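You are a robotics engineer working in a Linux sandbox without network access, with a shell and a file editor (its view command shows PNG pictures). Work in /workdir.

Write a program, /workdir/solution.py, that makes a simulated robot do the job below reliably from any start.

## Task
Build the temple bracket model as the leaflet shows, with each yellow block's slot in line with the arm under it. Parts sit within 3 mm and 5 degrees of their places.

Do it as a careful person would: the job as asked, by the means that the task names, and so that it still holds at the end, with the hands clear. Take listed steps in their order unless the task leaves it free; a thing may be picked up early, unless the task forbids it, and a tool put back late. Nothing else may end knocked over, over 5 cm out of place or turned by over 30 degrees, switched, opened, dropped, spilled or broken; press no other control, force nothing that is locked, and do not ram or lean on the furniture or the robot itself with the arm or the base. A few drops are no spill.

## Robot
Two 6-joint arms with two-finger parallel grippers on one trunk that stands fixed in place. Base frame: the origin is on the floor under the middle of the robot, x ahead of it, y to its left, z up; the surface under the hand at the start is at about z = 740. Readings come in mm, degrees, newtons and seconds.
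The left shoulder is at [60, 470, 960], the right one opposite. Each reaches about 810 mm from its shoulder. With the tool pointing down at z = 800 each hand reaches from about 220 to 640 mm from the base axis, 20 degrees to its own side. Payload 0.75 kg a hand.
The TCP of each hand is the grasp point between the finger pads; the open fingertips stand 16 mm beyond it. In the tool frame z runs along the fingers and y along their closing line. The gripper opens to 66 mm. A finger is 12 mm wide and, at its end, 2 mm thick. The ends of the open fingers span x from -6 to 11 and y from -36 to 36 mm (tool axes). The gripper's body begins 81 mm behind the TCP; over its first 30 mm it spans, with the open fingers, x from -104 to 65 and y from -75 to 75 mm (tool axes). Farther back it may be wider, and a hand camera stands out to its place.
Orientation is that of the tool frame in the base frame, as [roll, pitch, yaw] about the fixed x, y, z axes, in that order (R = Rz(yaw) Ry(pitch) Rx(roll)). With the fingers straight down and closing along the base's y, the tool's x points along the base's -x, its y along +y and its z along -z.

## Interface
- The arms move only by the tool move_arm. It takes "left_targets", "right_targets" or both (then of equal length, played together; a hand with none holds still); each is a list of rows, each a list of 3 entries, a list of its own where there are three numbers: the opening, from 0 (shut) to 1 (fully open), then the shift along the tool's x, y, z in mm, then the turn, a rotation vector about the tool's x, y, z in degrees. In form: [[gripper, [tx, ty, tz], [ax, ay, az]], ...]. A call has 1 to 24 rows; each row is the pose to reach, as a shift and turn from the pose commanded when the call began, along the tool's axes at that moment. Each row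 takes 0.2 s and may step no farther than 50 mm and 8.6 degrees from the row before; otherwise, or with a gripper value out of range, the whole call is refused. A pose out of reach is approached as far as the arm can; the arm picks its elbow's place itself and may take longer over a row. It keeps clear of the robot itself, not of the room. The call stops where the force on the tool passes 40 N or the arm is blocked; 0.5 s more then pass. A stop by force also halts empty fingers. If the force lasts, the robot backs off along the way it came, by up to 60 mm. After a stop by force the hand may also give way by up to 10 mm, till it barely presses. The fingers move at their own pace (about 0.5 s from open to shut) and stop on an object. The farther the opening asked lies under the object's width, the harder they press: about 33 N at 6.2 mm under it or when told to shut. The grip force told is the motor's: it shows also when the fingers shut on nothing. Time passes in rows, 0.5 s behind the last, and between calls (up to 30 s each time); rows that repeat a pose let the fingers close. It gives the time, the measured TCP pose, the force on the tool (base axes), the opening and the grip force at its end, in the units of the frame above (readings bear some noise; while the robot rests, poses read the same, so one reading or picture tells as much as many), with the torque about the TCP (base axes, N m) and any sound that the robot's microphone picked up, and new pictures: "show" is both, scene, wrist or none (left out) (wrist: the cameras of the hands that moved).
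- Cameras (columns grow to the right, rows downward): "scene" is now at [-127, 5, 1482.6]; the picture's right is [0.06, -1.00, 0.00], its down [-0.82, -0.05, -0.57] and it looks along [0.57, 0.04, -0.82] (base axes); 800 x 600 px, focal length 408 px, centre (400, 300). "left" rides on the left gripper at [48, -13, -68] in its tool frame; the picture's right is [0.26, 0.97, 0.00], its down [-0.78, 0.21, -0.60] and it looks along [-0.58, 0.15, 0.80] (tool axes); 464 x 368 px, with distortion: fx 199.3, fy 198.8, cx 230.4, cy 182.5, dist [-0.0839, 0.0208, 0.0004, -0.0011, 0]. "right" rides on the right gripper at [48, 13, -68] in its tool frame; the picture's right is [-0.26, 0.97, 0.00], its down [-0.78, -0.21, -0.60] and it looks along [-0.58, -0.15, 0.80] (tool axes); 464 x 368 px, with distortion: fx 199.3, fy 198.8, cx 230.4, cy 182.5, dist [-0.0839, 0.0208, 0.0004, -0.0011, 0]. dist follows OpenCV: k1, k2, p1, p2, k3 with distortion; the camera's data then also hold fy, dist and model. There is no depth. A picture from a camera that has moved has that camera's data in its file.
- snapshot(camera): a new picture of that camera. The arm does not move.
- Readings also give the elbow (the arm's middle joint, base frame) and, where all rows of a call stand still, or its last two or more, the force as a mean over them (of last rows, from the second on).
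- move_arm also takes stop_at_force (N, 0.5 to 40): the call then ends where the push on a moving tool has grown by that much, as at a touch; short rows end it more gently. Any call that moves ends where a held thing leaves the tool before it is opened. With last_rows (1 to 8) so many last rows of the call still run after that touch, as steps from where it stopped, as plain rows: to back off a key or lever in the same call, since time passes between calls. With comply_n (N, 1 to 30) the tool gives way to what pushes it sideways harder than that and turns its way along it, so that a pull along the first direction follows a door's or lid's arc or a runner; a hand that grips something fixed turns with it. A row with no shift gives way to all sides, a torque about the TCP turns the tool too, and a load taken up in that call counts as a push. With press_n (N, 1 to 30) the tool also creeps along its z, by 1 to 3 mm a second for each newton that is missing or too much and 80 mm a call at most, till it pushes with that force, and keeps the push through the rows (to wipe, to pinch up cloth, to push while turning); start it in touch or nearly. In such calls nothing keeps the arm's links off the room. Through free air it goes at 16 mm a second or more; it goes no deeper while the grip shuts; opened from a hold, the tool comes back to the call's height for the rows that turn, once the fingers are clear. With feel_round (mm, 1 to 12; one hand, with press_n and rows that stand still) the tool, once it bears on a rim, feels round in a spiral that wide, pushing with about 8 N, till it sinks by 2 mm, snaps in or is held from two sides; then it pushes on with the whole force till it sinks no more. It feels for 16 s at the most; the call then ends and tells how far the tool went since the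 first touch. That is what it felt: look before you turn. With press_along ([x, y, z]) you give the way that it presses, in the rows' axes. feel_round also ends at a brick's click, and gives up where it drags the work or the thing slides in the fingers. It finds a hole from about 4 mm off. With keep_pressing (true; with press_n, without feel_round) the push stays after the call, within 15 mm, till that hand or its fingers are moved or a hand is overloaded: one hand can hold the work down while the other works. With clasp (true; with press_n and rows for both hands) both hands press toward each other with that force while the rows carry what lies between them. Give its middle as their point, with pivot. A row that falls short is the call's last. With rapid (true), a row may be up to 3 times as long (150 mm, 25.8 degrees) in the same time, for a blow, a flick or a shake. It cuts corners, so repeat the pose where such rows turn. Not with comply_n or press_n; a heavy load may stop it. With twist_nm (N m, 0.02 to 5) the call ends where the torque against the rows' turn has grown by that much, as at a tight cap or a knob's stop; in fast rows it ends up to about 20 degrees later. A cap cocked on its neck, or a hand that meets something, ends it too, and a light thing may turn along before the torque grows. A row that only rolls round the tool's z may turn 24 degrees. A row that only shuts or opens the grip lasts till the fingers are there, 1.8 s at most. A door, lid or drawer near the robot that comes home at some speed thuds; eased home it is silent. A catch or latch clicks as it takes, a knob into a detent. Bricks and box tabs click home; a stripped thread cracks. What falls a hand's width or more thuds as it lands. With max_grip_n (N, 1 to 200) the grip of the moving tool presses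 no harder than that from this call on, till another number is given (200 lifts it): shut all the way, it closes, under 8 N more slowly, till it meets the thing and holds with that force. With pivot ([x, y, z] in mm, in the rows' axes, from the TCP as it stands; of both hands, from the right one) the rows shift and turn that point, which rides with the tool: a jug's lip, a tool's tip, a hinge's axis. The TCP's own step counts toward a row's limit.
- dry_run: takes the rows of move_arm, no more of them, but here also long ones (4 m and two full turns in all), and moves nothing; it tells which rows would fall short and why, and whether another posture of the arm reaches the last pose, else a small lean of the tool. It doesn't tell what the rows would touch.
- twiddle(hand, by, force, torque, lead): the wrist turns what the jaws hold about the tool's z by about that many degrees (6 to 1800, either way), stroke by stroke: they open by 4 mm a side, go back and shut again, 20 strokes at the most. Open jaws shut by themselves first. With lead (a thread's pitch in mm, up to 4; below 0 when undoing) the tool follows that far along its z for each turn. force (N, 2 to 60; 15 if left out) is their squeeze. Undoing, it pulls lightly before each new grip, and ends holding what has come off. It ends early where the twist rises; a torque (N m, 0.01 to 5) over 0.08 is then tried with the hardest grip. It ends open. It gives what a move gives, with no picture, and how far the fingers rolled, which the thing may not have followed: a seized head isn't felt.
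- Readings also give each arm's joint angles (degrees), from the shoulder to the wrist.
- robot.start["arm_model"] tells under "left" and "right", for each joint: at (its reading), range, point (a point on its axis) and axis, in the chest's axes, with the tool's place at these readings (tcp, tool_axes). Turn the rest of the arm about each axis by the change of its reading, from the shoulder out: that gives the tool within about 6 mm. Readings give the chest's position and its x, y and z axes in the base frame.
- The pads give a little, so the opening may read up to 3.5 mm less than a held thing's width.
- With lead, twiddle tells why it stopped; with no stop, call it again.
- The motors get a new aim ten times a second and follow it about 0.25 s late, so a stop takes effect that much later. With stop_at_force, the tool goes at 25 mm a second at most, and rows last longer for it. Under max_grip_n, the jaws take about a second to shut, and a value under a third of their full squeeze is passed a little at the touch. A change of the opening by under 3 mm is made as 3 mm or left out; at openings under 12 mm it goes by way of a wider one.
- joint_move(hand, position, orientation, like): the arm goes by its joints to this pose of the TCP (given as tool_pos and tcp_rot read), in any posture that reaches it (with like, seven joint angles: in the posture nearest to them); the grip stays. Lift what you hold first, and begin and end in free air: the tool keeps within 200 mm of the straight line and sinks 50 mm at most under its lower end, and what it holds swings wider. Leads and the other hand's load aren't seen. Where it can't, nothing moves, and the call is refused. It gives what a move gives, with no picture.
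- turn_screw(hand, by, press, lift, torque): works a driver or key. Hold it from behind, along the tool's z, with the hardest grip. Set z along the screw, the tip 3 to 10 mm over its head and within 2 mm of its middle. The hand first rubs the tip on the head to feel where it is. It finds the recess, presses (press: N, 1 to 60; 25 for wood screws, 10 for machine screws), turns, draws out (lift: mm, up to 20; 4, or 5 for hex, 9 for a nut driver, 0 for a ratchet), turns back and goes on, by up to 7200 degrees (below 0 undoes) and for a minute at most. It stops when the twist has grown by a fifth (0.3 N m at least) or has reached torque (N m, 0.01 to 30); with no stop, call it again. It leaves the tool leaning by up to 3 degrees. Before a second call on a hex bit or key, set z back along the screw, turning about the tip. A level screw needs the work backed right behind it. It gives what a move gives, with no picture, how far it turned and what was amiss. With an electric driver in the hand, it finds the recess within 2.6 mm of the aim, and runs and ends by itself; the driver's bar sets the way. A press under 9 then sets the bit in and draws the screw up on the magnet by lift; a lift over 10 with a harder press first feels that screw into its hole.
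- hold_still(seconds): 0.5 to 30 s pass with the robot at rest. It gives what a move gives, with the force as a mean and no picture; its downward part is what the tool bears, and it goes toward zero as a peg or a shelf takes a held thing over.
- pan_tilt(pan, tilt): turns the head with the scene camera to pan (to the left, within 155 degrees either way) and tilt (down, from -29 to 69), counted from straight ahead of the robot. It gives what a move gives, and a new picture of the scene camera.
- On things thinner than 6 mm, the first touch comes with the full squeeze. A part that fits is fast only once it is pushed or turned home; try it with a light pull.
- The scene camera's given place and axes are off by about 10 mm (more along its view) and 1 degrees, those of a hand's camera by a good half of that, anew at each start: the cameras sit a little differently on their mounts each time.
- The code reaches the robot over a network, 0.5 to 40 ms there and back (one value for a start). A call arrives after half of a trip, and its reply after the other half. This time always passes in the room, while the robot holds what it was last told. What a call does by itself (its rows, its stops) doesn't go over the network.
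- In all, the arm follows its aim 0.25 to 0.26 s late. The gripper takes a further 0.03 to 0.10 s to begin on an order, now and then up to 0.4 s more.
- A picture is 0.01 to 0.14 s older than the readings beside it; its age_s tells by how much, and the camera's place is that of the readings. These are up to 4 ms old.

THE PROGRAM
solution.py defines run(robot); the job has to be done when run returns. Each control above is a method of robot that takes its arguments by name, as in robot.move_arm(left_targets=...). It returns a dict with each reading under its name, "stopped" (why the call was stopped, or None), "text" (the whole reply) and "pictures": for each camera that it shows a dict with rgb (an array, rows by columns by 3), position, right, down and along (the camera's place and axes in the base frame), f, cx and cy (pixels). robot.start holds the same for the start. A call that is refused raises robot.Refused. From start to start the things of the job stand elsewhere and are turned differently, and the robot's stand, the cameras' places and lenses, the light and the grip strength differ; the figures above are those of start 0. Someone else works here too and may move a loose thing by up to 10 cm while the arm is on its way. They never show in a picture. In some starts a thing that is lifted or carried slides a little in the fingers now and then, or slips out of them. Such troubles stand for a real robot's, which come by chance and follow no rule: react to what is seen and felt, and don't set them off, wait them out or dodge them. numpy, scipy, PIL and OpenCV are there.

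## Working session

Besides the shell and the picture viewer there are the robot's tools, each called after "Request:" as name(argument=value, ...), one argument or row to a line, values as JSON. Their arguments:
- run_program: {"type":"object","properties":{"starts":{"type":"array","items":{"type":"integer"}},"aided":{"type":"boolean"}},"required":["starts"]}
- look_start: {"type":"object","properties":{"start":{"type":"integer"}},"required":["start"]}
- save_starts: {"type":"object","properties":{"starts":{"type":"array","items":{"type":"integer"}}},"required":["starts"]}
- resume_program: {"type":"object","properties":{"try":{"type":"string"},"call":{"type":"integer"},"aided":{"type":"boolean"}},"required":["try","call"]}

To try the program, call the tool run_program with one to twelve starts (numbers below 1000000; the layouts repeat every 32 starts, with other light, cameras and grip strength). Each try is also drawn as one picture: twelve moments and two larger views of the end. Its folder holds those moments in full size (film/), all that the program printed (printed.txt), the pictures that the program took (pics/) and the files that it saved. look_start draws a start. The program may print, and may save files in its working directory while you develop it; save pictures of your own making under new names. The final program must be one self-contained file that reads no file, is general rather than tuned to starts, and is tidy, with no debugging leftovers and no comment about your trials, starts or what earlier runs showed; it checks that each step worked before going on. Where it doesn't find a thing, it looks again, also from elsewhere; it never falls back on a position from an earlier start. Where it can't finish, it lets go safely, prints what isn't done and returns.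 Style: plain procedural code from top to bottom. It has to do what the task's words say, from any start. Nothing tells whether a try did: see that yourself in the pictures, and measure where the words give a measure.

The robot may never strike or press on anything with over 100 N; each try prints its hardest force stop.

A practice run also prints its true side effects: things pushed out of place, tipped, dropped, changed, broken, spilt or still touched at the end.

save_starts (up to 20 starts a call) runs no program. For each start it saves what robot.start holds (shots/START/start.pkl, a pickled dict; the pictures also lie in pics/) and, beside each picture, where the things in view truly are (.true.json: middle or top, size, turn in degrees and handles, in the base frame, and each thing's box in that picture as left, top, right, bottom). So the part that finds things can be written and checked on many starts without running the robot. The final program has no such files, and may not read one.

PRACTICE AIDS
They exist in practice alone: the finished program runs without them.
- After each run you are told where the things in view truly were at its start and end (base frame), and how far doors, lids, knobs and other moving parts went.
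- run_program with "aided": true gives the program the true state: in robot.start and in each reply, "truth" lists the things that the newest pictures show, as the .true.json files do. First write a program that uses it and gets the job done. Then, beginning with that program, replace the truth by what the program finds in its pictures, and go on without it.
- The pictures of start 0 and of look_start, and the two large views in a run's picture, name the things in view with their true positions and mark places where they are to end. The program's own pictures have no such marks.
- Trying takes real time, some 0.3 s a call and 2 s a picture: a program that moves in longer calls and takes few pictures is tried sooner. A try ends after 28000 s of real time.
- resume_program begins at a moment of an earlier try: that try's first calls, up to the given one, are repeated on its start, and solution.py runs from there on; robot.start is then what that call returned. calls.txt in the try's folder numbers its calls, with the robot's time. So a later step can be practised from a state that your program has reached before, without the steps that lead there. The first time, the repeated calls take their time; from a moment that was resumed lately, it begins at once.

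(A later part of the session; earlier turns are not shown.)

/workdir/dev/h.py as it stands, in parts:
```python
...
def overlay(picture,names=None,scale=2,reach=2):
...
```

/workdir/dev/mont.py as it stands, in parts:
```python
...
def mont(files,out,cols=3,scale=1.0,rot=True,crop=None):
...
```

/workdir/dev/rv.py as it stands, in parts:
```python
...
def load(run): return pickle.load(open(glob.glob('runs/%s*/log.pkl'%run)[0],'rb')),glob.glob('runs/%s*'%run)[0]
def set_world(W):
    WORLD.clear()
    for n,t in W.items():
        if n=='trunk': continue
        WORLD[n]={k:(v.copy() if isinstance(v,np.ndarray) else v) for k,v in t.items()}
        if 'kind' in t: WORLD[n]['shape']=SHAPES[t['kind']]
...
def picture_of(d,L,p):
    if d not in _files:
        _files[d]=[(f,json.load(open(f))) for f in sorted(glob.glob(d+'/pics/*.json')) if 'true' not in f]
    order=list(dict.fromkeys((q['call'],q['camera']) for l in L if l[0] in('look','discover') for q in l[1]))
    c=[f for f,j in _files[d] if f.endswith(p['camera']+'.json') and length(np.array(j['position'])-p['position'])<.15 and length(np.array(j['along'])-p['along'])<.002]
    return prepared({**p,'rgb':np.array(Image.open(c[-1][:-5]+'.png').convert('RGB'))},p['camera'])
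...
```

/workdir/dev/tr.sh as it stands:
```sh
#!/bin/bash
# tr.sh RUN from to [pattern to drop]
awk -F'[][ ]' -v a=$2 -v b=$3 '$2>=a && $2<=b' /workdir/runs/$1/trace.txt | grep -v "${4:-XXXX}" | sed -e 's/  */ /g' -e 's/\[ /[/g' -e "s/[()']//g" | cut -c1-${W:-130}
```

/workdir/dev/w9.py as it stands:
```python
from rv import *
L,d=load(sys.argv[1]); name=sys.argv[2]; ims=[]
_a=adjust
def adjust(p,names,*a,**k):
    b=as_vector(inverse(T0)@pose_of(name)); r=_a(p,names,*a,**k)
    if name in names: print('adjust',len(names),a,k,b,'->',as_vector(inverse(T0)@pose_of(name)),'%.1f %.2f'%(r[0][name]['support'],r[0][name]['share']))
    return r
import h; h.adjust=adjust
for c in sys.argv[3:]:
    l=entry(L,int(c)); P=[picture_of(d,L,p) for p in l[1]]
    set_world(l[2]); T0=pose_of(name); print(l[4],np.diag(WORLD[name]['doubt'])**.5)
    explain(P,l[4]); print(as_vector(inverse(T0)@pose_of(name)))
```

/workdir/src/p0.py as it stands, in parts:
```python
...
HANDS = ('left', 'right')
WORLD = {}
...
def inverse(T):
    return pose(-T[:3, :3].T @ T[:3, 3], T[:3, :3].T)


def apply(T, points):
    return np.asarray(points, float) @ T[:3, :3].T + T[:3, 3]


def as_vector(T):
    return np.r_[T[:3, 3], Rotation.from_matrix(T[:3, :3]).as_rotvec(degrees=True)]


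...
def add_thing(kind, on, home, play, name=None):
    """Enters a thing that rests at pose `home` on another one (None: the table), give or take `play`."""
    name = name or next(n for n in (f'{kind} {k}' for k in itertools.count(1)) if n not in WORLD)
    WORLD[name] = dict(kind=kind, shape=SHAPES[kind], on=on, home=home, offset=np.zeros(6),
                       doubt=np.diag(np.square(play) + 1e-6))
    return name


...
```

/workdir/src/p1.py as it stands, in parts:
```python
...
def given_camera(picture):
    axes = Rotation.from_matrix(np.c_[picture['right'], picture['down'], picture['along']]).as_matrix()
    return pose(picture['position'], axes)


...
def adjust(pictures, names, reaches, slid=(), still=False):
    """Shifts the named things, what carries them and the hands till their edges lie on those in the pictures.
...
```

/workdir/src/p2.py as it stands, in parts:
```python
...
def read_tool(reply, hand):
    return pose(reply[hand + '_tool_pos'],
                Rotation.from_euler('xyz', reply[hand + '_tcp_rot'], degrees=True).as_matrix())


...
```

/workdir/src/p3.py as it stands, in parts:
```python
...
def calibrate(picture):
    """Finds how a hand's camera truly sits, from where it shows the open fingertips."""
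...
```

```bash
cd /workdir && cat > dev/x6.py <<'E'
from rv import *
L,d=load(sys.argv[1]); hand=sys.argv[2]; j=int(sys.argv[3])
M=[l for l in L if l[0]=='move' and l[1]==hand and l[5] is not None]
out=[];cp=None
for m in M[int(sys.argv[4]):int(sys.argv[5])]:
    q0,t,q1,c=(x[j] for x in m[2:6])
    out.append(('\n T %.0f r%+.2f'%(q1,q1-c)) if m[6]>1 else '%sw%+.2f dc%+.2f got%+.2f r%+.2f'%('' if m[7] else 'C',t-q0,c-cp,q1-q0,q1-c)); cp=c
print(' | '.join(out))
E
python3 dev/x6.py 021_start7 left 4 30 130
```

```text
 T 39 r-0.20 | 
 T 36 r+0.19 | 
 T 41 r-0.20 | 
 T 78 r+0.07 | 
 T 73 r+0.25 | w-0.10 dc+0.03 got-0.11 r+0.12 | w-0.18 dc-0.19 got-0.08 r+0.23 | w-0.22 dc-0.14 got-0.18 r+0.20 | w+0.00 dc+0.16 got-0.02 r+0.02 | w+0.09 dc+0.19 got-0.06 r-0.23 | Cw-0.48 dc-0.87 got-0.87 r-0.23 | Cw+0.00 dc-0.25 got+0.02 r+0.04 | w-0.27 dc-0.41 got-0.50 r-0.06 | w+0.23 dc+0.30 got+0.29 r-0.07 | 
 T 78 r-0.18 | w+3.76 dc+3.71 got+3.42 r-0.47 | 
 T 77 r+0.53 | 
 T 73 r+0.12 | 
 T 78 r-0.33 | w-2.29 dc-2.82 got-2.60 r-0.11 | 
 T 73 r+0.31 | w+0.00 dc+0.36 got+0.30 r+0.25 | w-0.27 dc-0.18 got-0.02 r+0.41 | w-0.33 dc-0.16 got-0.56 r+0.01 | w+0.26 dc+0.53 got+0.35 r-0.17 | Cw-0.55 dc-0.89 got-1.00 r-0.29 | Cw+0.32 dc+0.27 got+0.51 r-0.05 | Cw-0.49 dc-0.71 got-0.69 r-0.02 | w+0.27 dc+0.48 got+0.45 r-0.06 | w+0.00 dc-0.05 got-0.06 r-0.07 | 
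 T 78 r-0.36 | 
 T 43 r+0.33 | 
 T 39 r+0.11 | 
 T 35 r+0.01 | 
 T 40 r-0.46 | 
 T 70 r+0.43 | 
 T 66 r+0.41 | w-0.19 dc-0.06 got-0.01 r+0.46 | w-0.20 dc-0.07 got+0.14 r+0.67 | Cw-0.54 dc-0.30 got-1.09 r-0.12 | w+0.75 dc+0.93 got+1.03 r-0.02 | w-0.38 dc-0.84 got-0.48 r+0.33 | Cw-0.30 dc-0.37 got-0.65 r+0.05 | w+0.84 dc+1.11 got+1.05 r-0.01 | w-0.14 dc-0.54 got-0.20 r+0.34 | w+0.26 dc+0.76 got+0.36 r-0.06 | w-0.08 dc-0.53 got-0.06 r+0.41 | w+0.24 dc+0.78 got+0.45 r+0.08 | w-0.35 dc-0.66 got-0.01 r+0.74 | Cw-0.53 dc-0.29 got-1.03 r-0.01 | Cw+0.00 dc-0.22 got+0.03 r+0.25 | 
 T 71 r-0.36 | 
 T 86 r-0.01 | 
 T 58 r+0.27 | 
 T 55 r+0.09 | 
 T 54 r+0.18 | w+0.63 dc+0.93 got+0.48 r-0.26 | w+0.14 dc+0.04 got+0.07 r-0.23 | w+0.14 dc+0.08 got-0.05 r-0.37 | w+0.00 dc-0.39 got-0.03 r-0.01 | w+0.00 dc-0.03 got-0.21 r-0.18 | w+0.53 dc+0.58 got+0.88 r+0.11 | w-1.07 dc-1.24 got-1.10 r+0.25 | 
 T 57 r-0.49 | 
 T 68 r-0.15 | 
 T 65 r+0.34 | w-0.28 dc-0.15 got-0.13 r+0.36 | w-0.10 dc+0.01 got-0.42 r-0.07 | w+0.44 dc+0.61 got+0.66 r-0.02 | w-0.45 dc-0.63 got-0.32 r+0.29 | Cw-0.35 dc-0.25 got-0.05 r+0.50 | 
 T 71 r-0.00 | 
 T 86 r-0.15 | 
 T 56 r-0.02 | 
 T 53 r-0.47 | w+0.12 dc-0.21 got+0.38 r+0.13 | w-0.47 dc-0.29 got+0.05 r+0.47 | 
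 T 52 r-0.04 | w+0.18 dc+0.20 got+0.23 r-0.00 | 
 T 56 r+0.26 | 
 T 81 r+0.54 | 
 T 77 r+0.00 | w-0.28 dc-0.42 got-0.22 r+0.20 | w-0.28 dc-0.24 got-0.36 r+0.08 | Cw-0.13 dc-0.18 got-0.25 r+0.01 | Cw+0.00 dc-0.08 got-0.30 r-0.20 | w+0.20 dc-0.05 got+0.17 r+0.02 | 
 T 82 r-0.21 | 
 T 85 r-0.28 | 
 T 38 r-0.19 | 
 T 35 r+0.22 | 
 T 33 r+0.09 | 
 T 36 r-0.02 | 
 T 66 r+0.08 | 
 T 61 r+0.20 | w-0.43 dc-0.35 got-0.40 r+0.15 | Cw-0.33 dc-0.31 got-0.58 r-0.11 | Cw+0.00 dc-0.17 got+0.21 r+0.26 | w-0.28 dc-0.16 got-0.47 r-0.05 | 
 T 65 r-0.65
```

```bash
cd /workdir && cat > dev/ins.py <<'E'
import sys,glob,re,collections
import numpy as np
R=collections.defaultdict(list)
for pre in sys.argv[1:]:
  for d in sorted(glob.glob('/workdir/runs/%s*'%pre)):
    step=None;n=0;last=None;mode=None
    for l in open(d+'/trace.txt'):
        if '=====' in l: step=l.split('the ',1)[1].strip(); step='block' if 'block' in step else step
        w=l.split()
        if len(w)<3: continue
        if w[2]=='insert': mode='i';n=0
        if w[2]=='seated': mode='s'; R[step].append([d.split('start')[1],n,last,None])
        if w[2]=='misfit':
            v=np.array(re.findall(r'-?\d+\.\d*',l.split('misfit')[1]),float)
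            if mode=='i': n+=1; last=v
            elif mode=='s': R[step][-1][3]=v
for k,v in R.items():
    ok=[r for r in v if r[3] is not None and r[3][6]<1.8 and abs(r[3][2])<2.5]
    print(k,len(v),'ok',len(ok),'looks %.1f max %d'%(np.mean([r[1] for r in v]),max(r[1] for r in v)),'heights',sorted(int(round(r[2][2])) for r in v) if k!='block' else np.bincount([max(0,int(round(r[2][2]))) for r in v]).tolist())
    for r in v:
        if not any(r is o for o in ok): print('    bad',r[0],r[1],r[2],r[3])
E
python3 dev/ins.py 020 021; grep -n "does not go" runs/021_start6/trace.txt | head -1; dev/tr.sh 021_start6 820 900 'nudge\|glide' | tail -32 | cut -c1-110
```

```text
column 12 ok 12 looks 6.2 max 8 heights [0, 0, 1, 1, 1, 2, 2, 2, 2, 15, 15, 15]
capital 10 ok 10 looks 4.1 max 5 heights [0, 0, 0, 1, 1, 1, 1, 1, 2, 2]
short blue 11 ok 10 looks 4.5 max 7 heights [0, 1, 1, 1, 1, 1, 2, 2, 2, 2, 2]
    bad 7 4 [ 0.9  0.7  2.3  0.9 -0.5 -0.1  0.9] [-2.3  0.3  1.   0.4 -0.3 -1.1  2.3]
short green 10 ok 7 looks 6.3 max 8 heights [0, 1, 1, 1, 1, 1, 10, 11, 11, 12]
    bad 19 7 [ 0.6 -0.5 11.2  0.4  0.5  0.2  0.6] None
    bad 3 7 [ 0.6 -0.7 11.6  1.  -0.3  0.9  1. ] None
    bad 5 8 [ 1.  -0.9 10.9  0.6  0.1  0.8  1.2] None
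block 65 ok 65 looks 4.0 max 8 heights [16, 27, 19, 0, 2, 1]
middle blue 8 ok 7 looks 4.5 max 6 heights [0, 0, 0, 0, 0, 1, 1, 2]
    bad 8 4 [-0.6 -0.4  1.  -0.   1.   0.3  0.6] [-1.8  0.5  0.7  0.6  0.3 -0.1  1.8]
middle green 7 ok 7 looks 7.4 max 11 heights [-2, 0, 0, 1, 1, 1, 1]
long blue 7 ok 7 looks 4.6 max 6 heights [0, 0, 0, 1, 1, 1, 2]
long green 5 ok 4 looks 8.8 max 15 heights [0, 0, 1, 1, 9]
    bad 6 11 [-0.1 -0.1  8.7  0.5 -0.2  0.3  0.6] [-0.   0.8  0.7 -2.   2.4  1.7  3.3]
1039:[915 1159] SETBACK in insert the long green 1 does not go into its joint
[846 1113] look l, [0. 0.2 0. 0. -0.1 0. ] 0.3s lG1:101/0.88
[846 1113] misfit [2.3 -0.5 19.9 0.4 -2.1 0.1] side 2.4
[849 1115] look l, [-0. 0.1 -0.2 0. 0. -0. ] 0.4s lG1:94/0.99
[849 1115] misfit [-0. -0.1 22.5 0.1 0.2 0.2] side 0.4
[851 1116] look l, [0.2 0.2 0.2 0. -0.1 -0.1] 0.3s lG1:110/0.94
[851 1116] misfit [3.2 -1.4 19.8 -0.8 -1.3 -0.2] side 3.2
[856 1120] look l, [0.1 -0.1 -0. 0. 0. 0. ] 0.3s lG1:102/1.00
[856 1120] misfit [-0.4 0.2 23.2 -0.1 0.1 -0.1] side 0.4
[858 1121] look l, [-0.2 -0.2 0. 0.1 -0. -0.1] 0.3s lG1:97/0.95
[858 1121] misfit [0.1 -0.1 10.7 -0. 0.1 -0.2] side 0.4
[860 1122] look l, [0. 0.2 -0.1 0. -0. -0. ] 0.3s lG1:107/0.98
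[860 1122] misfit [1. -0.7 9.8 -0.5 -0.4 0.1] side 1.0
[862 1124] look l, [0. -0. 0. -0. -0. 0.1] 0.3s lG1:106/0.93
[862 1124] misfit [1. -0.6 9.8 -0.1 -0.3 -0.1] side 1.0
[864 1125] look l, [0. -0. -0.1 0. 0. -0. ] 0.3s lG1:107/0.90
[864 1125] misfit [-0.1 -0.8 14.3 -0.3 -0.1 -0.1] side 0.9
[866 1126] look l, [0. 0.3 0.1 -0. -0.1 0.1] 0.4s lG1:103/1.00
[866 1126] misfit [0.7 -0.3 9.8 -0.2 -1. -0. ] side 0.7
[868 1127] look l, [0.2 0.1 0.1 0. -0.1 -0. ] 0.4s lG1:106/0.98
[868 1127] misfit [1. -0.5 9.8 -0.4 -1.2 -0.1] side 1.1
[877 1133] look l, [-0. -0.2 -0.2 0.1 0.1 0. ] 0.4s lG1:106/0.98
[877 1133] misfit [0.5 0.5 13.9 -0.3 -0.9 0.1] side 0.7
[879 1135] look l, [0.1 0. 0. -0. 0. -0.1] 0.4s lG1:114/0.98
[879 1135] misfit [0.8 -1.4 9.6 -0.7 -0.8 -0.1] side 1.5
[884 1138] look l, [0. -0. -0.1 0. 0. -0. ] 0.3s lG1:105/1.00
[884 1138] misfit [-0.7 0.4 14.1 -0.3 -0.8 -0.3] side 0.8
[886 1139] look l, [0. 0.3 0.1 0. -0.1 -0. ] 0.3s lG1:97/1.00
[886 1139] misfit [0.4 -0. 9.7 -0.6 -1.2 -0.1] side 0.4
[895 1146] look l, [0.1 0. 0.2 0.1 0. 0.1] 0.3s lG1:105/0.92
[895 1146] misfit [0.4 -0.7 14.4 0.2 -0.3 -0.1] side 0.8
[897 1147] look l, [0.2 0.2 -0. 0. -0.1 0.1] 0.4s lG1:109/0.97
[897 1147] misfit [1.9 -0.9 9.7 -0.2 -1.2 0. ] side 1.9
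```

```bash
cd /workdir && dev/tr.sh 021_start5 70 84 'nudge\|glide' | cut -c1-150| grep 'look\|disc\|plan' ; dev/tr.sh 021_start6 72 122 'nudge\|glide' | grep 'look\|disc\|plan\|STOP'| cut -c1-150; dev/tr.sh 021_start3 104 113 'nudge\|glide' | grep look; dev/tr.sh 021_start8 400 412 'nudge\|glide' | grep 'look\|disc\|plan'; python3 dev/rv.py 021_start3 112 && cp pics/a.png pics/b.png && python3 dev/rv.py 021_start5 76 && python3 -c "
import cv2,numpy as np
a,b=cv2.imread('pics/a.png'),cv2.imread('pics/b.png'); cv2.imwrite('pics/a.png',cv2.resize(np.hstack([b[:736,:928],a[:736,:928]]),None,fx=.7,fy=.7,interpolation=cv2.INTER_AREA))"
```

```text
[71 116] look l, [-0.5 -0.3 -0.2 0.1 0. 0.1] 0.3s column:68/1.00
[71 116] plan capital 1 [356.4 -224.5 78.6] cost 0.4 right tcp [0. 2.5 25.5] z [-0. -0.5 -0.9] relay None 0.1s
[76 129] look r, [1.3 -0.6 0.5 -0.4 0.3 -0.2] 0.7s capital1:185/0.06
[80 138] discover scene [capital1, [291. -244.3 75. ]]
[80 138] plan capital 1 [291. -244.3 75. ] cost 0.8 right tcp [-0. -2.5 25.5] z [0. 0.5 -0.9] relay None 0.1s
[83 145] look r, [1.5 2.9 0.8 -0.1 0. -0. ] 0.4s sB1:32/0.73 capital1:182/1.00
[74 109] look l, [-0.2 -0.3 0.3 -0.2 -0.1 -0.2] 0.3s column:71/0.99
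[74 109] plan capital 1 [343.4 -201.7 -6.4] cost 1.5 right tcp [0.7 0. 25. ] z [0.2 0. -1. ] relay [341.5 -43. 0. ] 0.4s
[79 123] look r, [-0. 0.4 0.2 0.1 0.2 -0.1] 0.6s capital1:158/0.30
[82 130] discover scene [capital1, [340.8 -286.3 0. ]]
[82 130] plan capital 1 [340.8 -286.3 0. ] cost 1.5 right tcp [2.3 0. 24. ] z [0. 0. -1.] relay [341.5 -43. 0. ] 0.3s
[84 134] look r, [1.1 0.3 0.2 -0.2 0.2 -0.1] 0.4s capital1:135/0.97
[88 137] look r, [0.1 0.1 -0.2 0. -0. 0. ] 0.4s capital1:161/1.00
[90 139] look r, [0.4 -0.1 0.2 0.1 -0.1 -0. ] 0.1s 
[93 142] look r, [0.1 0.2 -0.1 -0.1 0. 0.1] 0.4s capital1:193/0.99
[96 147] look r, [-1.2 -1.4 -0.9 0.2 0. -0.1] 0.4s capital1:184/0.99
[102 154] look r, [0.1 0.1 0.3 -0. -0.1 -0. ] 0.4s capital1:150/1.00
[102 154] plan capital 1 [340.7 -43.6 0.1] cost 0.0 left tcp [-0.9 0. 25.5] z [0.3 0. -0.9] relay None 0.1s
[107 167] look l, [-0.5 -0.2 -0.2 0.2 -0.2 -0.1] 0.5s mB1:10/0.00 k9:33/0.73 capital1:182/1.00
[109 168] look l, [0.2 0.1 0. 0.1 -0. 0. ] 0.5s capital1:196/1.00
[111 170] look l, [0.3 -0.3 0.1 0. 0. 0. ] 0.1s holder:44/0.15 k3:10/0.74 k5:15/0.74
[114 173] look l, [0. -0.1 -0.8 0.1 0.1 -0. ] 0.5s capital1:202/0.99
[116 179] STOPPED stopped in row 2 left hand: the held thing left the tool; the commanded pose is now the measured one [-6.5, 7.4,
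[122 189] discover scene [capital1, [304.7 -57.5 60. ]]
[122 189] plan capital 1 [304.7 -57.5 60. ] cost 0.0 left tcp [0.9 -0. 25.5] z [-0.3 0. -0.9] relay None 0.1s
[106 155] look l, [0.2 0.1 -0. -0.1 0.2 -0.1] 0.5s lB1:10/0.52 mG1:44/0.72 k7:28/0.32 capital1:181/1.00
[108 157] look l, [-0.4 0.5 0.2 0.1 -0. -0.1] 0.1s holder:12/0.64 mG1:19/0.43
[112 160] look l, [0.4 -0.4 -0.3 -0.2 -0. 0. ] 0.5s lB1:21/0.55 mB1:16/0.59 mG1:58/0.71 k7:30/0.56 capital1:182/0.38
[402 510] look r, [-0.2 -0.3 -0.2 -0.1 0. 0.1] 0.3s far/mG:66/0.98
[402 510] plan block 9 [419.4 -291.5 -10.5] cost 0.0 right tcp [0.7 0. 21.5] z [0.2 0. -1. ] relay None 0.2s
[405 517] look r, [1.3 1.2 0.6 -0.2 0.2 -0.4] 0.3s k9:72/0.25
[408 523] discover scene []
[411 530] look r, [1.1 0.8 0.1 0. -0.1 -0.1] 0.0s k6:51/0.73
[411 530] discover right [k2, [422. -290.5 57.4]]
[411 530] plan block 2 [422. -290.5 57.4] cost 0.0 right tcp [0.7 0. 21.5] z [0.2 0. -1. ] relay None 0.2s
```

View /workdir/pics/a.png

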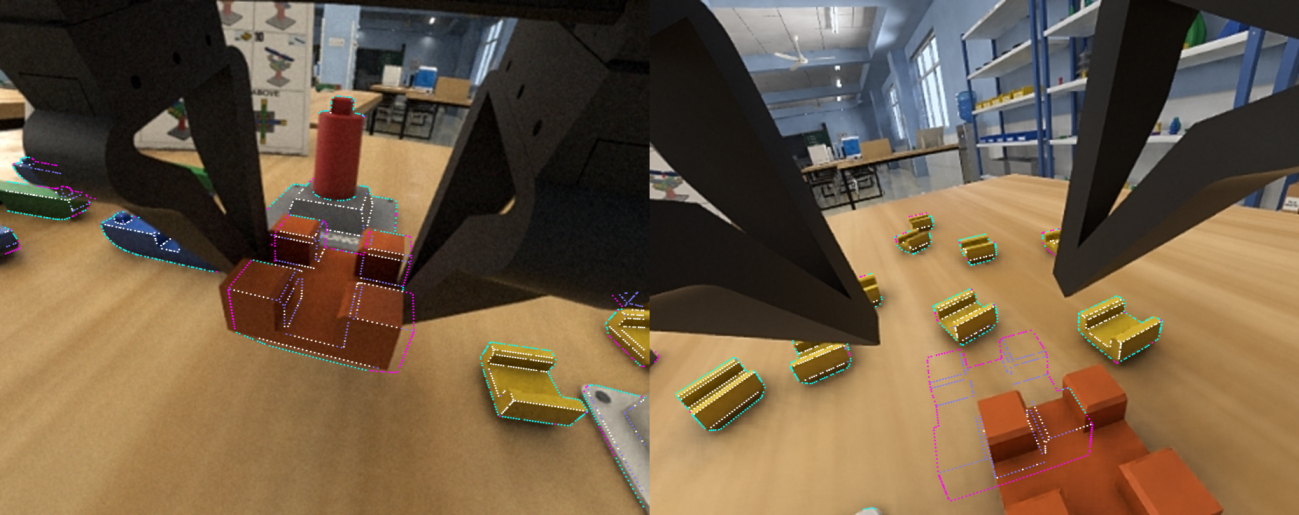

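```bash
cd /workdir && python3 dev/w9.py 021_start3 'capital 1' 112; cat > dev/x7.py <<'E'
from rv import *
for run in sys.argv[1:]:
    L,d=load(run); out={h:[] for h in HANDS}
    for l in L:
        if l[0]=='call' and l[2]=='release':
            for n,t in l[3].items():
                if t.get('on') in HANDS:
                    H=t['home']; G=inverse(H); p=apply(G,(0,0,9)); ax=abs(H[1,:3]).argmax(); out[t['on']].append(round(float(p[ax]*np.sign(H[1,ax])),1))
    print(run,{h:(np.round(np.median(v),1),np.round(np.std(v),1),len(v)) for h,v in out.items() if v})
E
python3 dev/x7.py 021_start3 021_start5 021_start6 021_start7 021_start8 021_start19 020_start0 020_start1 020_start2 020_start13 | sed 's/np.float64//g'
```

```text
None [1.5 0.4 1.5 1.  3.  1. ]
adjust 1 ((3, 3, 2),) {'still': True} [0. 0. 0. 0. 0. 0.] -> [-0.2   0.18  0.22 -0.47  0.11 -0.49] 144.3 0.38
adjust 1 ((3, 3, 2),) {'still': True} [0. 0. 0. 0. 0. 0.] -> [-0.2   0.18  0.22 -0.47  0.11 -0.49] 144.3 0.38
adjust 18 ((9, 5, 3, 2),) {} [0. 0. 0. 0. 0. 0.] -> [-0.68 -0.13  0.38 -0.28  0.1  -0.44] 145.1 0.38
[-0.49 -0.33  0.16  0.2  -0.    0.07]
021_start3 {'left': ((-2.4), (1.1), 5), 'right': ((0.1), (0.0), 1)}
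021_start5 {'left': ((-0.1), (0.2), 3), 'right': ((0.0), (0.0), 1)}
021_start6 {'left': ((0.0), (0.3), 16), 'right': ((0.0), (0.0), 9)}
021_start7 {'left': ((0.0), (0.2), 13), 'right': ((0.0), (0.0), 12)}
021_start8 {'left': ((0.0), (0.0), 3), 'right': ((0.1), (0.1), 20)}
021_start19 {'left': ((-0.0), (0.1), 4), 'right': ((0.0), (0.0), 1)}
020_start0 {'left': ((0.0), (0.1), 14), 'right': ((0.0), (0.0), 7)}
020_start1 {'left': ((0.0), (0.1), 9), 'right': ((0.0), (0.1), 12)}
020_start2 {'left': ((0.0), (0.0), 3), 'right': ((0.0), (0.0), 17)}
020_start13 {'left': ((0.0), (0.0), 1), 'right': ((0.1), (0.1), 15)}
```

```bash
cd /workdir && cat > dev/x8.py <<'E'
from rv import *
ims=[]
for run in sys.argv[1:]:
  L,d=load(run)
  start=pickle.load(open('shots/%s/start.pkl'%run.split('start')[1],'rb'))
  for hand in HANDS:
    ls=[l for l in L if l[0]=='look' and l[1][0]['camera']==hand][:2]
    for k,l in enumerate(ls):
        set_world(l[2]); P=picture_of(d,L,l[1][0]); used=WORLD[hand]['mount'].copy()
        m0=inverse(read_tool(start,hand))@given_camera(start['pictures'][hand]); WORLD[hand]['mount']=m0; WORLD[hand]['known']=False
        ok=calibrate(P); n=add_thing('fingertips',hand,np.eye(4),np.zeros(6),'fingertips')
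        r=adjust([P],[n],(2,),still=True)[0][n]
        print(run,hand,k,ok,as_vector(WORLD[hand]['mount']@inverse(m0)),'used',as_vector(used@inverse(m0))[:3],'%d %.2f'%(r['expected'],r['share']),'w %.1f'%WORLD[hand]['width'])
        if len(ims)<2: ims.append(overlay(P,[n])[:500])
mont(ims,'pics/a.png',2,.8)
E
python3 dev/x8.py 021_start3 021_start5 021_start19 021_start7
```

```text
021_start3 left 0 True [ 3.68  0.24 -7.45 -0.01  0.09  0.73] used [ 3.68  0.24 -7.45] 224 0.75 w 65.9
021_start3 left 1 True [ 3.15  0.91 -5.86  0.06  0.05  1.02] used [ 3.68  0.24 -7.45] 233 0.88 w 65.9
021_start3 right 0 True [-5.11  2.53 -2.6   0.03  0.03 -0.47] used [-5.11  2.53 -2.6 ] 224 0.92 w 65.9
021_start3 right 1 True [-5.19  2.59 -2.48  0.23 -0.03 -0.33] used [-5.11  2.53 -2.6 ] 222 0.95 w 65.9
021_start5 left 0 True [-1.97  1.79  0.77 -0.23  0.02 -0.03] used [-1.97  1.79  0.77] 237 1.00 w 66.1
021_start5 left 1 True [-1.98  1.77  0.8  -0.27  0.01 -0.06] used [-1.97  1.79  0.77] 241 0.98 w 66.1
021_start5 right 0 True [-5.26 -2.65  2.98  0.01  0.41  0.35] used [-5.26 -2.65  2.98] 237 0.99 w 66.1
021_start5 right 1 True [-5.27 -2.64  3.    0.01  0.36  0.36] used [-5.26 -2.65  2.98] 236 0.98 w 66.1
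021_start19 left 0 True [-0.33  3.28 -1.43 -0.96  0.02 -0.17] used [-0.33  3.28 -1.43] 242 1.00 w 65.9
021_start19 left 1 True [-0.33  3.28 -1.43 -0.94  0.04 -0.16] used [-0.33  3.28 -1.43] 240 1.00 w 65.9
021_start19 right 0 True [-3.09 -0.42  2.8  -0.15 -0.09 -0.05] used [-3.09 -0.42  2.8 ] 242 0.98 w 65.9
021_start19 right 1 True [-3.09 -0.42  2.81 -0.15 -0.08 -0.04] used [-3.09 -0.42  2.8 ] 239 0.98 w 65.9
021_start7 left 0 True [ 5.06  0.16 -4.57 -0.09 -0.1  -0.13] used [ 5.06  0.16 -4.57] 223 0.98 w 66.0
021_start7 left 1 True [ 5.06  0.13 -4.55 -0.09 -0.08 -0.16] used [ 5.06  0.16 -4.57] 233 0.96 w 66.0
021_start7 right 0 True [ 1.06 -1.44  4.01 -0.49 -0.23  0.59] used [ 1.06 -1.44  4.01] 228 0.96 w 66.0
021_start7 right 1 True [ 1.07 -1.44  4.03 -0.46 -0.23  0.6 ] used [ 1.06 -1.44  4.03] 236 0.96 w 66.0
```

View /workdir/pics/a.png

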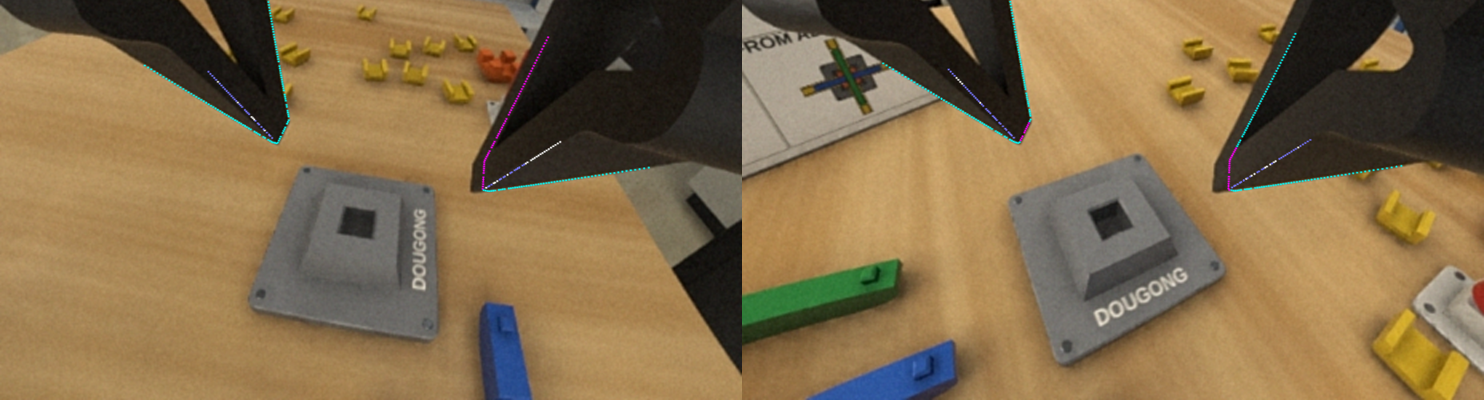

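```bash
cd /workdir && wc -l src/*.py && cat src/p0.py
```

```text
  285 src/p0.py
  393 src/p1.py
  208 src/p2.py
  245 src/p3.py
  131 src/p4.py
  227 src/p5.py
 1489 total
"""Builds the temple bracket model with two arms.

The program keeps a map of solids (WORLD): the parts, the base, the leaflet and the two hands. Every picture
of a hand camera is explained by fitting the edges of these solids, which also tells where the hands truly
are. Lengths are in mm, angles in degrees, and a pose is a 4 x 4 matrix.
"""
import itertools

import cv2
import numpy as np
from scipy.linalg import block_diag
from scipy.spatial import ConvexHull
from scipy.spatial.transform import Rotation

TABLE = 740.0
HANDS = ('left', 'right')
WORLD = {}


# ---------------------------------------------------------------- poses

def pose(shift=(0, 0, 0), turn=(0, 0, 0)):
    """A pose from a shift and a rotation vector or matrix."""
    T = np.eye(4)
    T[:3, 3] = shift
    T[:3, :3] = cv2.Rodrigues(np.radians(np.array(turn, float)))[0] if np.ndim(turn) == 1 else turn
    return T


def yawed(angle):
    return pose(turn=(0, 0, angle))


def pitched(angle):
    return pose(turn=(0, angle, 0))


def raised(T, height):
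    return pose((0, 0, height)) @ T


def inverse(T):
    return pose(-T[:3, :3].T @ T[:3, 3], T[:3, :3].T)


def apply(T, points):
    return np.asarray(points, float) @ T[:3, :3].T + T[:3, 3]


def as_vector(T):
    return np.r_[T[:3, 3], Rotation.from_matrix(T[:3, :3]).as_rotvec(degrees=True)]


def as_pose(vector):
    return pose(vector[:3], vector[3:])


def length(vector):
    return np.linalg.norm(vector, axis=-1)


# ---------------------------------------------------------------- shapes, each a union of convex pieces

def loft(*levels):
    """Corners of rectangles, each given as (z, half width) or as (z, x from, x to, y from, y to)."""
    corners = []
    for z, *sides in levels:
        x0, x1, y0, y1 = sides if len(sides) == 4 else (-sides[0], sides[0]) * 2
        corners += [(x0, y0, z), (x1, y0, z), (x1, y1, z), (x0, y1, z)]
    return np.array(corners, float)


def box(x0, x1, y0, y1, z0, z1):
    return loft((z0, x0, x1, y0, y1), (z1, x0, x1, y0, y1))


def around(piece, count):
    return [apply(yawed(360 / count * k), piece) for k in range(count)]


def plate(half, radius, height):
    corner = [(half - radius * (1 - np.cos(a)), half - radius * (1 - np.sin(a)), z)
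              for a in (0, np.pi / 4, np.pi / 2) for z in (0, height)]
    return np.vstack(around(corner, 4))


def arm_pieces(half, notch_on_top):
    notch = [(9.65, 20), (8.35, 18.7), (8.35, 0)] if notch_on_top else [(8.35, 20), (8.35, 1.3), (9.65, 0)]
    side = [(half - 23.3, 0), (half - 13.7, 1.3), (half - 5.7, 4.4), (half, 11), (half, 20)] + notch
    wing = np.array([(x, y, z) for y in (-8, 8) for x, z in side])
    peg = loft((20, 3.5), (24.7, 3.5), (26, 2.2)) + (half - 12, 0, 0)
    return around(wing, 2) + around(peg, 2) + [box(-8.35, 8.35, -8, 8, *((0, 10) if notch_on_top else (10, 20)))]


def solid(pieces, colour=None, pitch=1.2):
    """Face planes and sample points along the edges of a shape."""
    planes, points, along, normals = [], [], [], []
    for corners in pieces:
        faces = ConvexHull(corners).equations
        faces = faces[np.unique(faces.round(4) + 0.0, axis=0, return_index=True)[1]]
        planes.append(faces)
        touches = abs(corners @ faces[:, :3].T + faces[:, 3]) < 1e-3
        for i, j in itertools.combinations(range(len(corners)), 2):
            shared = faces[touches[i] & touches[j], :3]
            if len(shared) >= 2:
                edge = corners[j] - corners[i]
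                count = int(np.ceil(length(edge) / pitch))
                points += [corners[i] + edge * (k + 0.5) / count for k in range(count)]
                along += [edge / length(edge)] * count
                normals += [shared[:2]] * count
    corners = np.vstack(pieces)
    low, high = corners.min(0), corners.max(0)
    return dict(pieces=pieces, colour=colour, planes=planes, points=np.array(points), along=np.array(along),
                normals=np.array(normals), rank=np.arange(len(points)) * 0.618 % 1, low=low, high=high,
                skin=np.vstack([corners, points[::4]]), middle=(low + high) / 2, radius=length(high - low) / 2)


BASE_TOP, HOLDER_TOP, COLUMN_FOOT, COLUMN_TOP = 27.3, 21.3, 16.4, 77.0
ARM_HALVES = {'short': 52, 'middle': 84, 'long': 116}
PARTS = {'column': 1, 'capital': 1, 'block': 12,
         **{f'{size} {colour}': 1 for size in ARM_HALVES for colour in ('blue', 'green')}}
FINGERTIP = np.array([(-2.6, 0, 16), (7.3, 0, 16), (-2.6, 1.8, 16), (7.3, 1.8, 16),
                      (-19.2, 4.6, -30), (14.0, 4.6, -30), (-19.2, 22.2, -30), (16.4, 22.2, -30)])
FINGER_ROOT = loft((-30, -19.2, 17, 4.6, 23), (-40, -23, 19.5, 5.5, 28), (-81, -34, 19.5, 9, 30))
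SHAPES = {
    'base': solid([plate(55, 5, 8.5), loft((8.5, 32.3), (BASE_TOP, 26.4))], 'grey'),
    'holder': solid([plate(28, 5.5, 3), box(-16.2, 16.2, -16.2, 16.2, 3, HOLDER_TOP)], 'grey'),
    'column': solid([loft((0, 8.9), (1.5, 10.4), (COLUMN_FOOT, 10.4)),
                     np.vstack(around([(18, 0, COLUMN_FOOT), (16.55, 0, 76), (15.8, 0, COLUMN_TOP)], 32)),
                     loft((COLUMN_TOP, 7), (86.5, 7), (88, 5.5))], 'red'),
    'capital': solid([loft((0, 17), (12, 24), (17, 24))] + around(
        loft((17, 8.35, 24, 8.35, 24), (27.5, 8.35, 24, 8.35, 24), (29, 9.85, 24, 9.85, 24)), 4), 'orange'),
    'block': solid([loft((0, 10.5), (6.5, 14), (10, 14))] + around(
        loft((10, -14, 14, 8.35, 14), (16.5, -14, 14, 8.35, 14), (18, -14, 14, 9.85, 14)), 2), 'yellow'),
    **{f'{size} {colour}': solid(arm_pieces(half, colour == 'blue'), colour)
       for size, half in ARM_HALVES.items() for colour in ('blue', 'green')},
    'leaflet': solid([loft((0, -8, 190, -220, 220), (6, -8, 190, -220, 220), (265, 143, 160, -220, 220))], pitch=3),
    'table': solid([box(100, 1100, -800, 800, -30, 0)], pitch=100),
    'finger +': solid([FINGERTIP, FINGER_ROOT], pitch=0.8),
    'finger -': solid([FINGERTIP * (1, -1, 1), FINGER_ROOT * (1, -1, 1)], pitch=0.8),
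    'fingertips': solid([(FINGERTIP + (0, 33, 0)) * (1, side, 1) for side in (1, -1)], 'dark', 0.8),
    'palm': solid([box(-42, 36, -80, 80, -135, -77), box(-113, -42, -28, 28, -155, -77),
                   box(-35, 35, -42, 42, -230, -135)], pitch=2.5),
    'camera': solid([box(-16, 16, -16, 16, -30, 3)], pitch=1.5),
    'forearm': solid([box(-32, 32, -32, 32, -300, 0)], pitch=3),
}
SHAPES['fingertips']['rank'][SHAPES['fingertips']['points'][:, 2] < -24] = np.inf


def gap(movers, obstacles, enough):
    """The least distance between two lists of (shape, pose), or `enough` where it is larger."""
    middles = np.array([apply(T, shape['middle']) for shape, T in obstacles])
    radii = np.array([shape['radius'] for shape, _ in obstacles])
    least = enough
    for mover, where in movers:
        apart = length(middles - apply(where, mover['middle'])) - radii - mover['radius']
        for obstacle, T in itertools.compress(obstacles, apart < least):
            between = inverse(T) @ where
            for one, other, M in ((mover, obstacle, between), (obstacle, mover, inverse(between))):
                points = apply(M, one['skin'])
                points = points[((points > other['low'] - least) & (points < other['high'] + least)).all(1)]
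                if len(points):
                    least = min(least, *((points @ f[:, :3].T + f[:, 3]).max(1).min() for f in other['planes']))
                if least < 0:
                    return least
    return least


# ---------------------------------------------------------------- the arms' geometry

UPPER_ARM, FOREARM, WRIST = 305.9, 300.0, 199.8
JOINT_LOW = np.array([-170, -85, 15, -165, 10, -168])
JOINT_HIGH = np.array([170, 79.5, 155, 165, 121, 168])
DOWN = pitched(180)
HAND_OUTLINE = np.vstack([loft((16, -6, 11, -36, 36), (-30, -20, 17, -55, 55), (-81, -42, 36, -75, 75)),
                          box(-104, 65, -25, 25, -125, -81), box(30, 65, -25, 25, -81, -55),
                          box(-36, 36, -40, 40, -165, -140)])


def forearm_pose(hand, joints):
    return (pose(WORLD[hand]['shoulder'], (0, 0, joints[0])) @ pitched(joints[1])
            @ pose((0, 0, UPPER_ARM), (0, joints[2], 0)) @ pose((0, 0, FOREARM), (0, 0, joints[3])))


def forward(hand, joints):
    """The tool's pose at these joint angles, as the robot reads it."""
    return forearm_pose(hand, joints) @ pitched(joints[4]) @ pose((0, 0, WRIST), (0, 0, joints[5]))


def backward(hand, T):
    """The joint angles for a read pose; out of reach, the elbow comes out straight."""
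    wrist = apply(T, (0, 0, -WRIST)) - WORLD[hand]['shoulder']
    bend = np.arccos(np.clip((wrist @ wrist - UPPER_ARM ** 2 - FOREARM ** 2) / (2 * UPPER_ARM * FOREARM), -1, 1))
    lean = (np.arctan2(length(wrist[:2]), wrist[2])
            - np.arctan2(FOREARM * np.sin(bend), UPPER_ARM + FOREARM * np.cos(bend)))
    waist, lean, bend = np.degrees([np.arctan2(wrist[1], wrist[0]), lean, bend])
    M = (yawed(waist) @ pitched(lean + bend))[:3, :3].T @ T[:3, :3]
    last = np.arctan2(M[1, 2], M[0, 2]), np.arccos(np.clip(M[2, 2], -1, 1)), np.arctan2(M[2, 1], -M[2, 0])
    return np.r_[waist, lean, bend, np.degrees(last)]


def true_tool(hand, joints, offset=0):
    """Where the tool truly is. An arm's 15 errors: six at its joints, three at its shoulder, six at its tool."""
    error = WORLD[hand]['error'] + offset
    return pose(error[6:9]) @ forward(hand, joints + error[:6]) @ as_pose(error[9:])


def joints_for(hand, T):
    """The joint readings at which the tool is truly at T."""
    error = WORLD[hand]['error']
    return backward(hand, pose(-error[6:9]) @ T @ inverse(as_pose(error[9:]))) - error[:6]


def meets_trunk(hand, joints, points=HAND_OUTLINE):
    """Whether points that ride on the tool come too close to the robot's own body."""
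    x, _, z = apply(forward(hand, joints), points).T
    return ((x < 184) & (z < 853)).any()


def strain(hand, T):
    """How awkward a tool pose is for an arm; infinite where it can't be reached."""
    joints = joints_for(hand, T)
    room = np.minimum(joints - JOINT_LOW, JOINT_HIGH - joints)
    if room.min() < 0 or meets_trunk(hand, joints):
        return np.inf
    return (np.maximum(0, 1 - room / (20, 8, 25, 120, 25, 40)) ** 2).sum()


# ---------------------------------------------------------------- the map

def add_thing(kind, on, home, play, name=None):
    """Enters a thing that rests at pose `home` on another one (None: the table), give or take `play`."""
    name = name or next(n for n in (f'{kind} {k}' for k in itertools.count(1)) if n not in WORLD)
    WORLD[name] = dict(kind=kind, shape=SHAPES[kind], on=on, home=home, offset=np.zeros(6),
                       doubt=np.diag(np.square(play) + 1e-6))
    return name


def table_play(T, shift, turn):
    upright = abs(T[2, :3]).round()
    return np.r_[shift * (1 - upright) + 0.15, turn * upright + 0.15]


def pose_of(name, extra=0):
    if name is None:
        return np.eye(4)
    thing = WORLD[name]
    if name in HANDS:
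        return true_tool(name, thing['joints'], thing['offset'] + extra)
    return pose_of(thing['on']) @ thing['home'] @ as_pose(thing['offset'] + extra)


def lineage(name):
    """A thing and all that carries it."""
    return [] if name is None else [name] + lineage(WORLD[name]['on'])


def things():
    return [name for name in WORLD if name not in HANDS]


def held_by(hand):
    return [name for name in things() if WORLD[name]['on'] == hand]


def loose_parts():
    return [name for name in things() if WORLD[name]['on'] is None and WORLD[name]['kind'] in PARTS]


def bodies_of(names):
    return [(WORLD[name]['shape'], pose_of(name)) for name in names]


def hand_bodies(hand, T=None, width=None):
    """Fingers, palm, forearm and camera with the tool at T (left out: as they are now)."""
    T = pose_of(hand) if T is None else T
    width = WORLD[hand]['width'] if width is None else width
    joints = joints_for(hand, T)
    forearm = T @ inverse(forward(hand, joints)) @ forearm_pose(hand, joints)
    return [(SHAPES['finger +'], T @ pose((0, width / 2, 0))), (SHAPES['finger -'], T @ pose((0, -width / 2, 0))),
            (SHAPES['palm'], T), (SHAPES['forearm'], forearm), (SHAPES['camera'], T @ WORLD[hand]['mount'])]


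def other_hand(hand):
    return HANDS[1 - HANDS.index(hand)]
```

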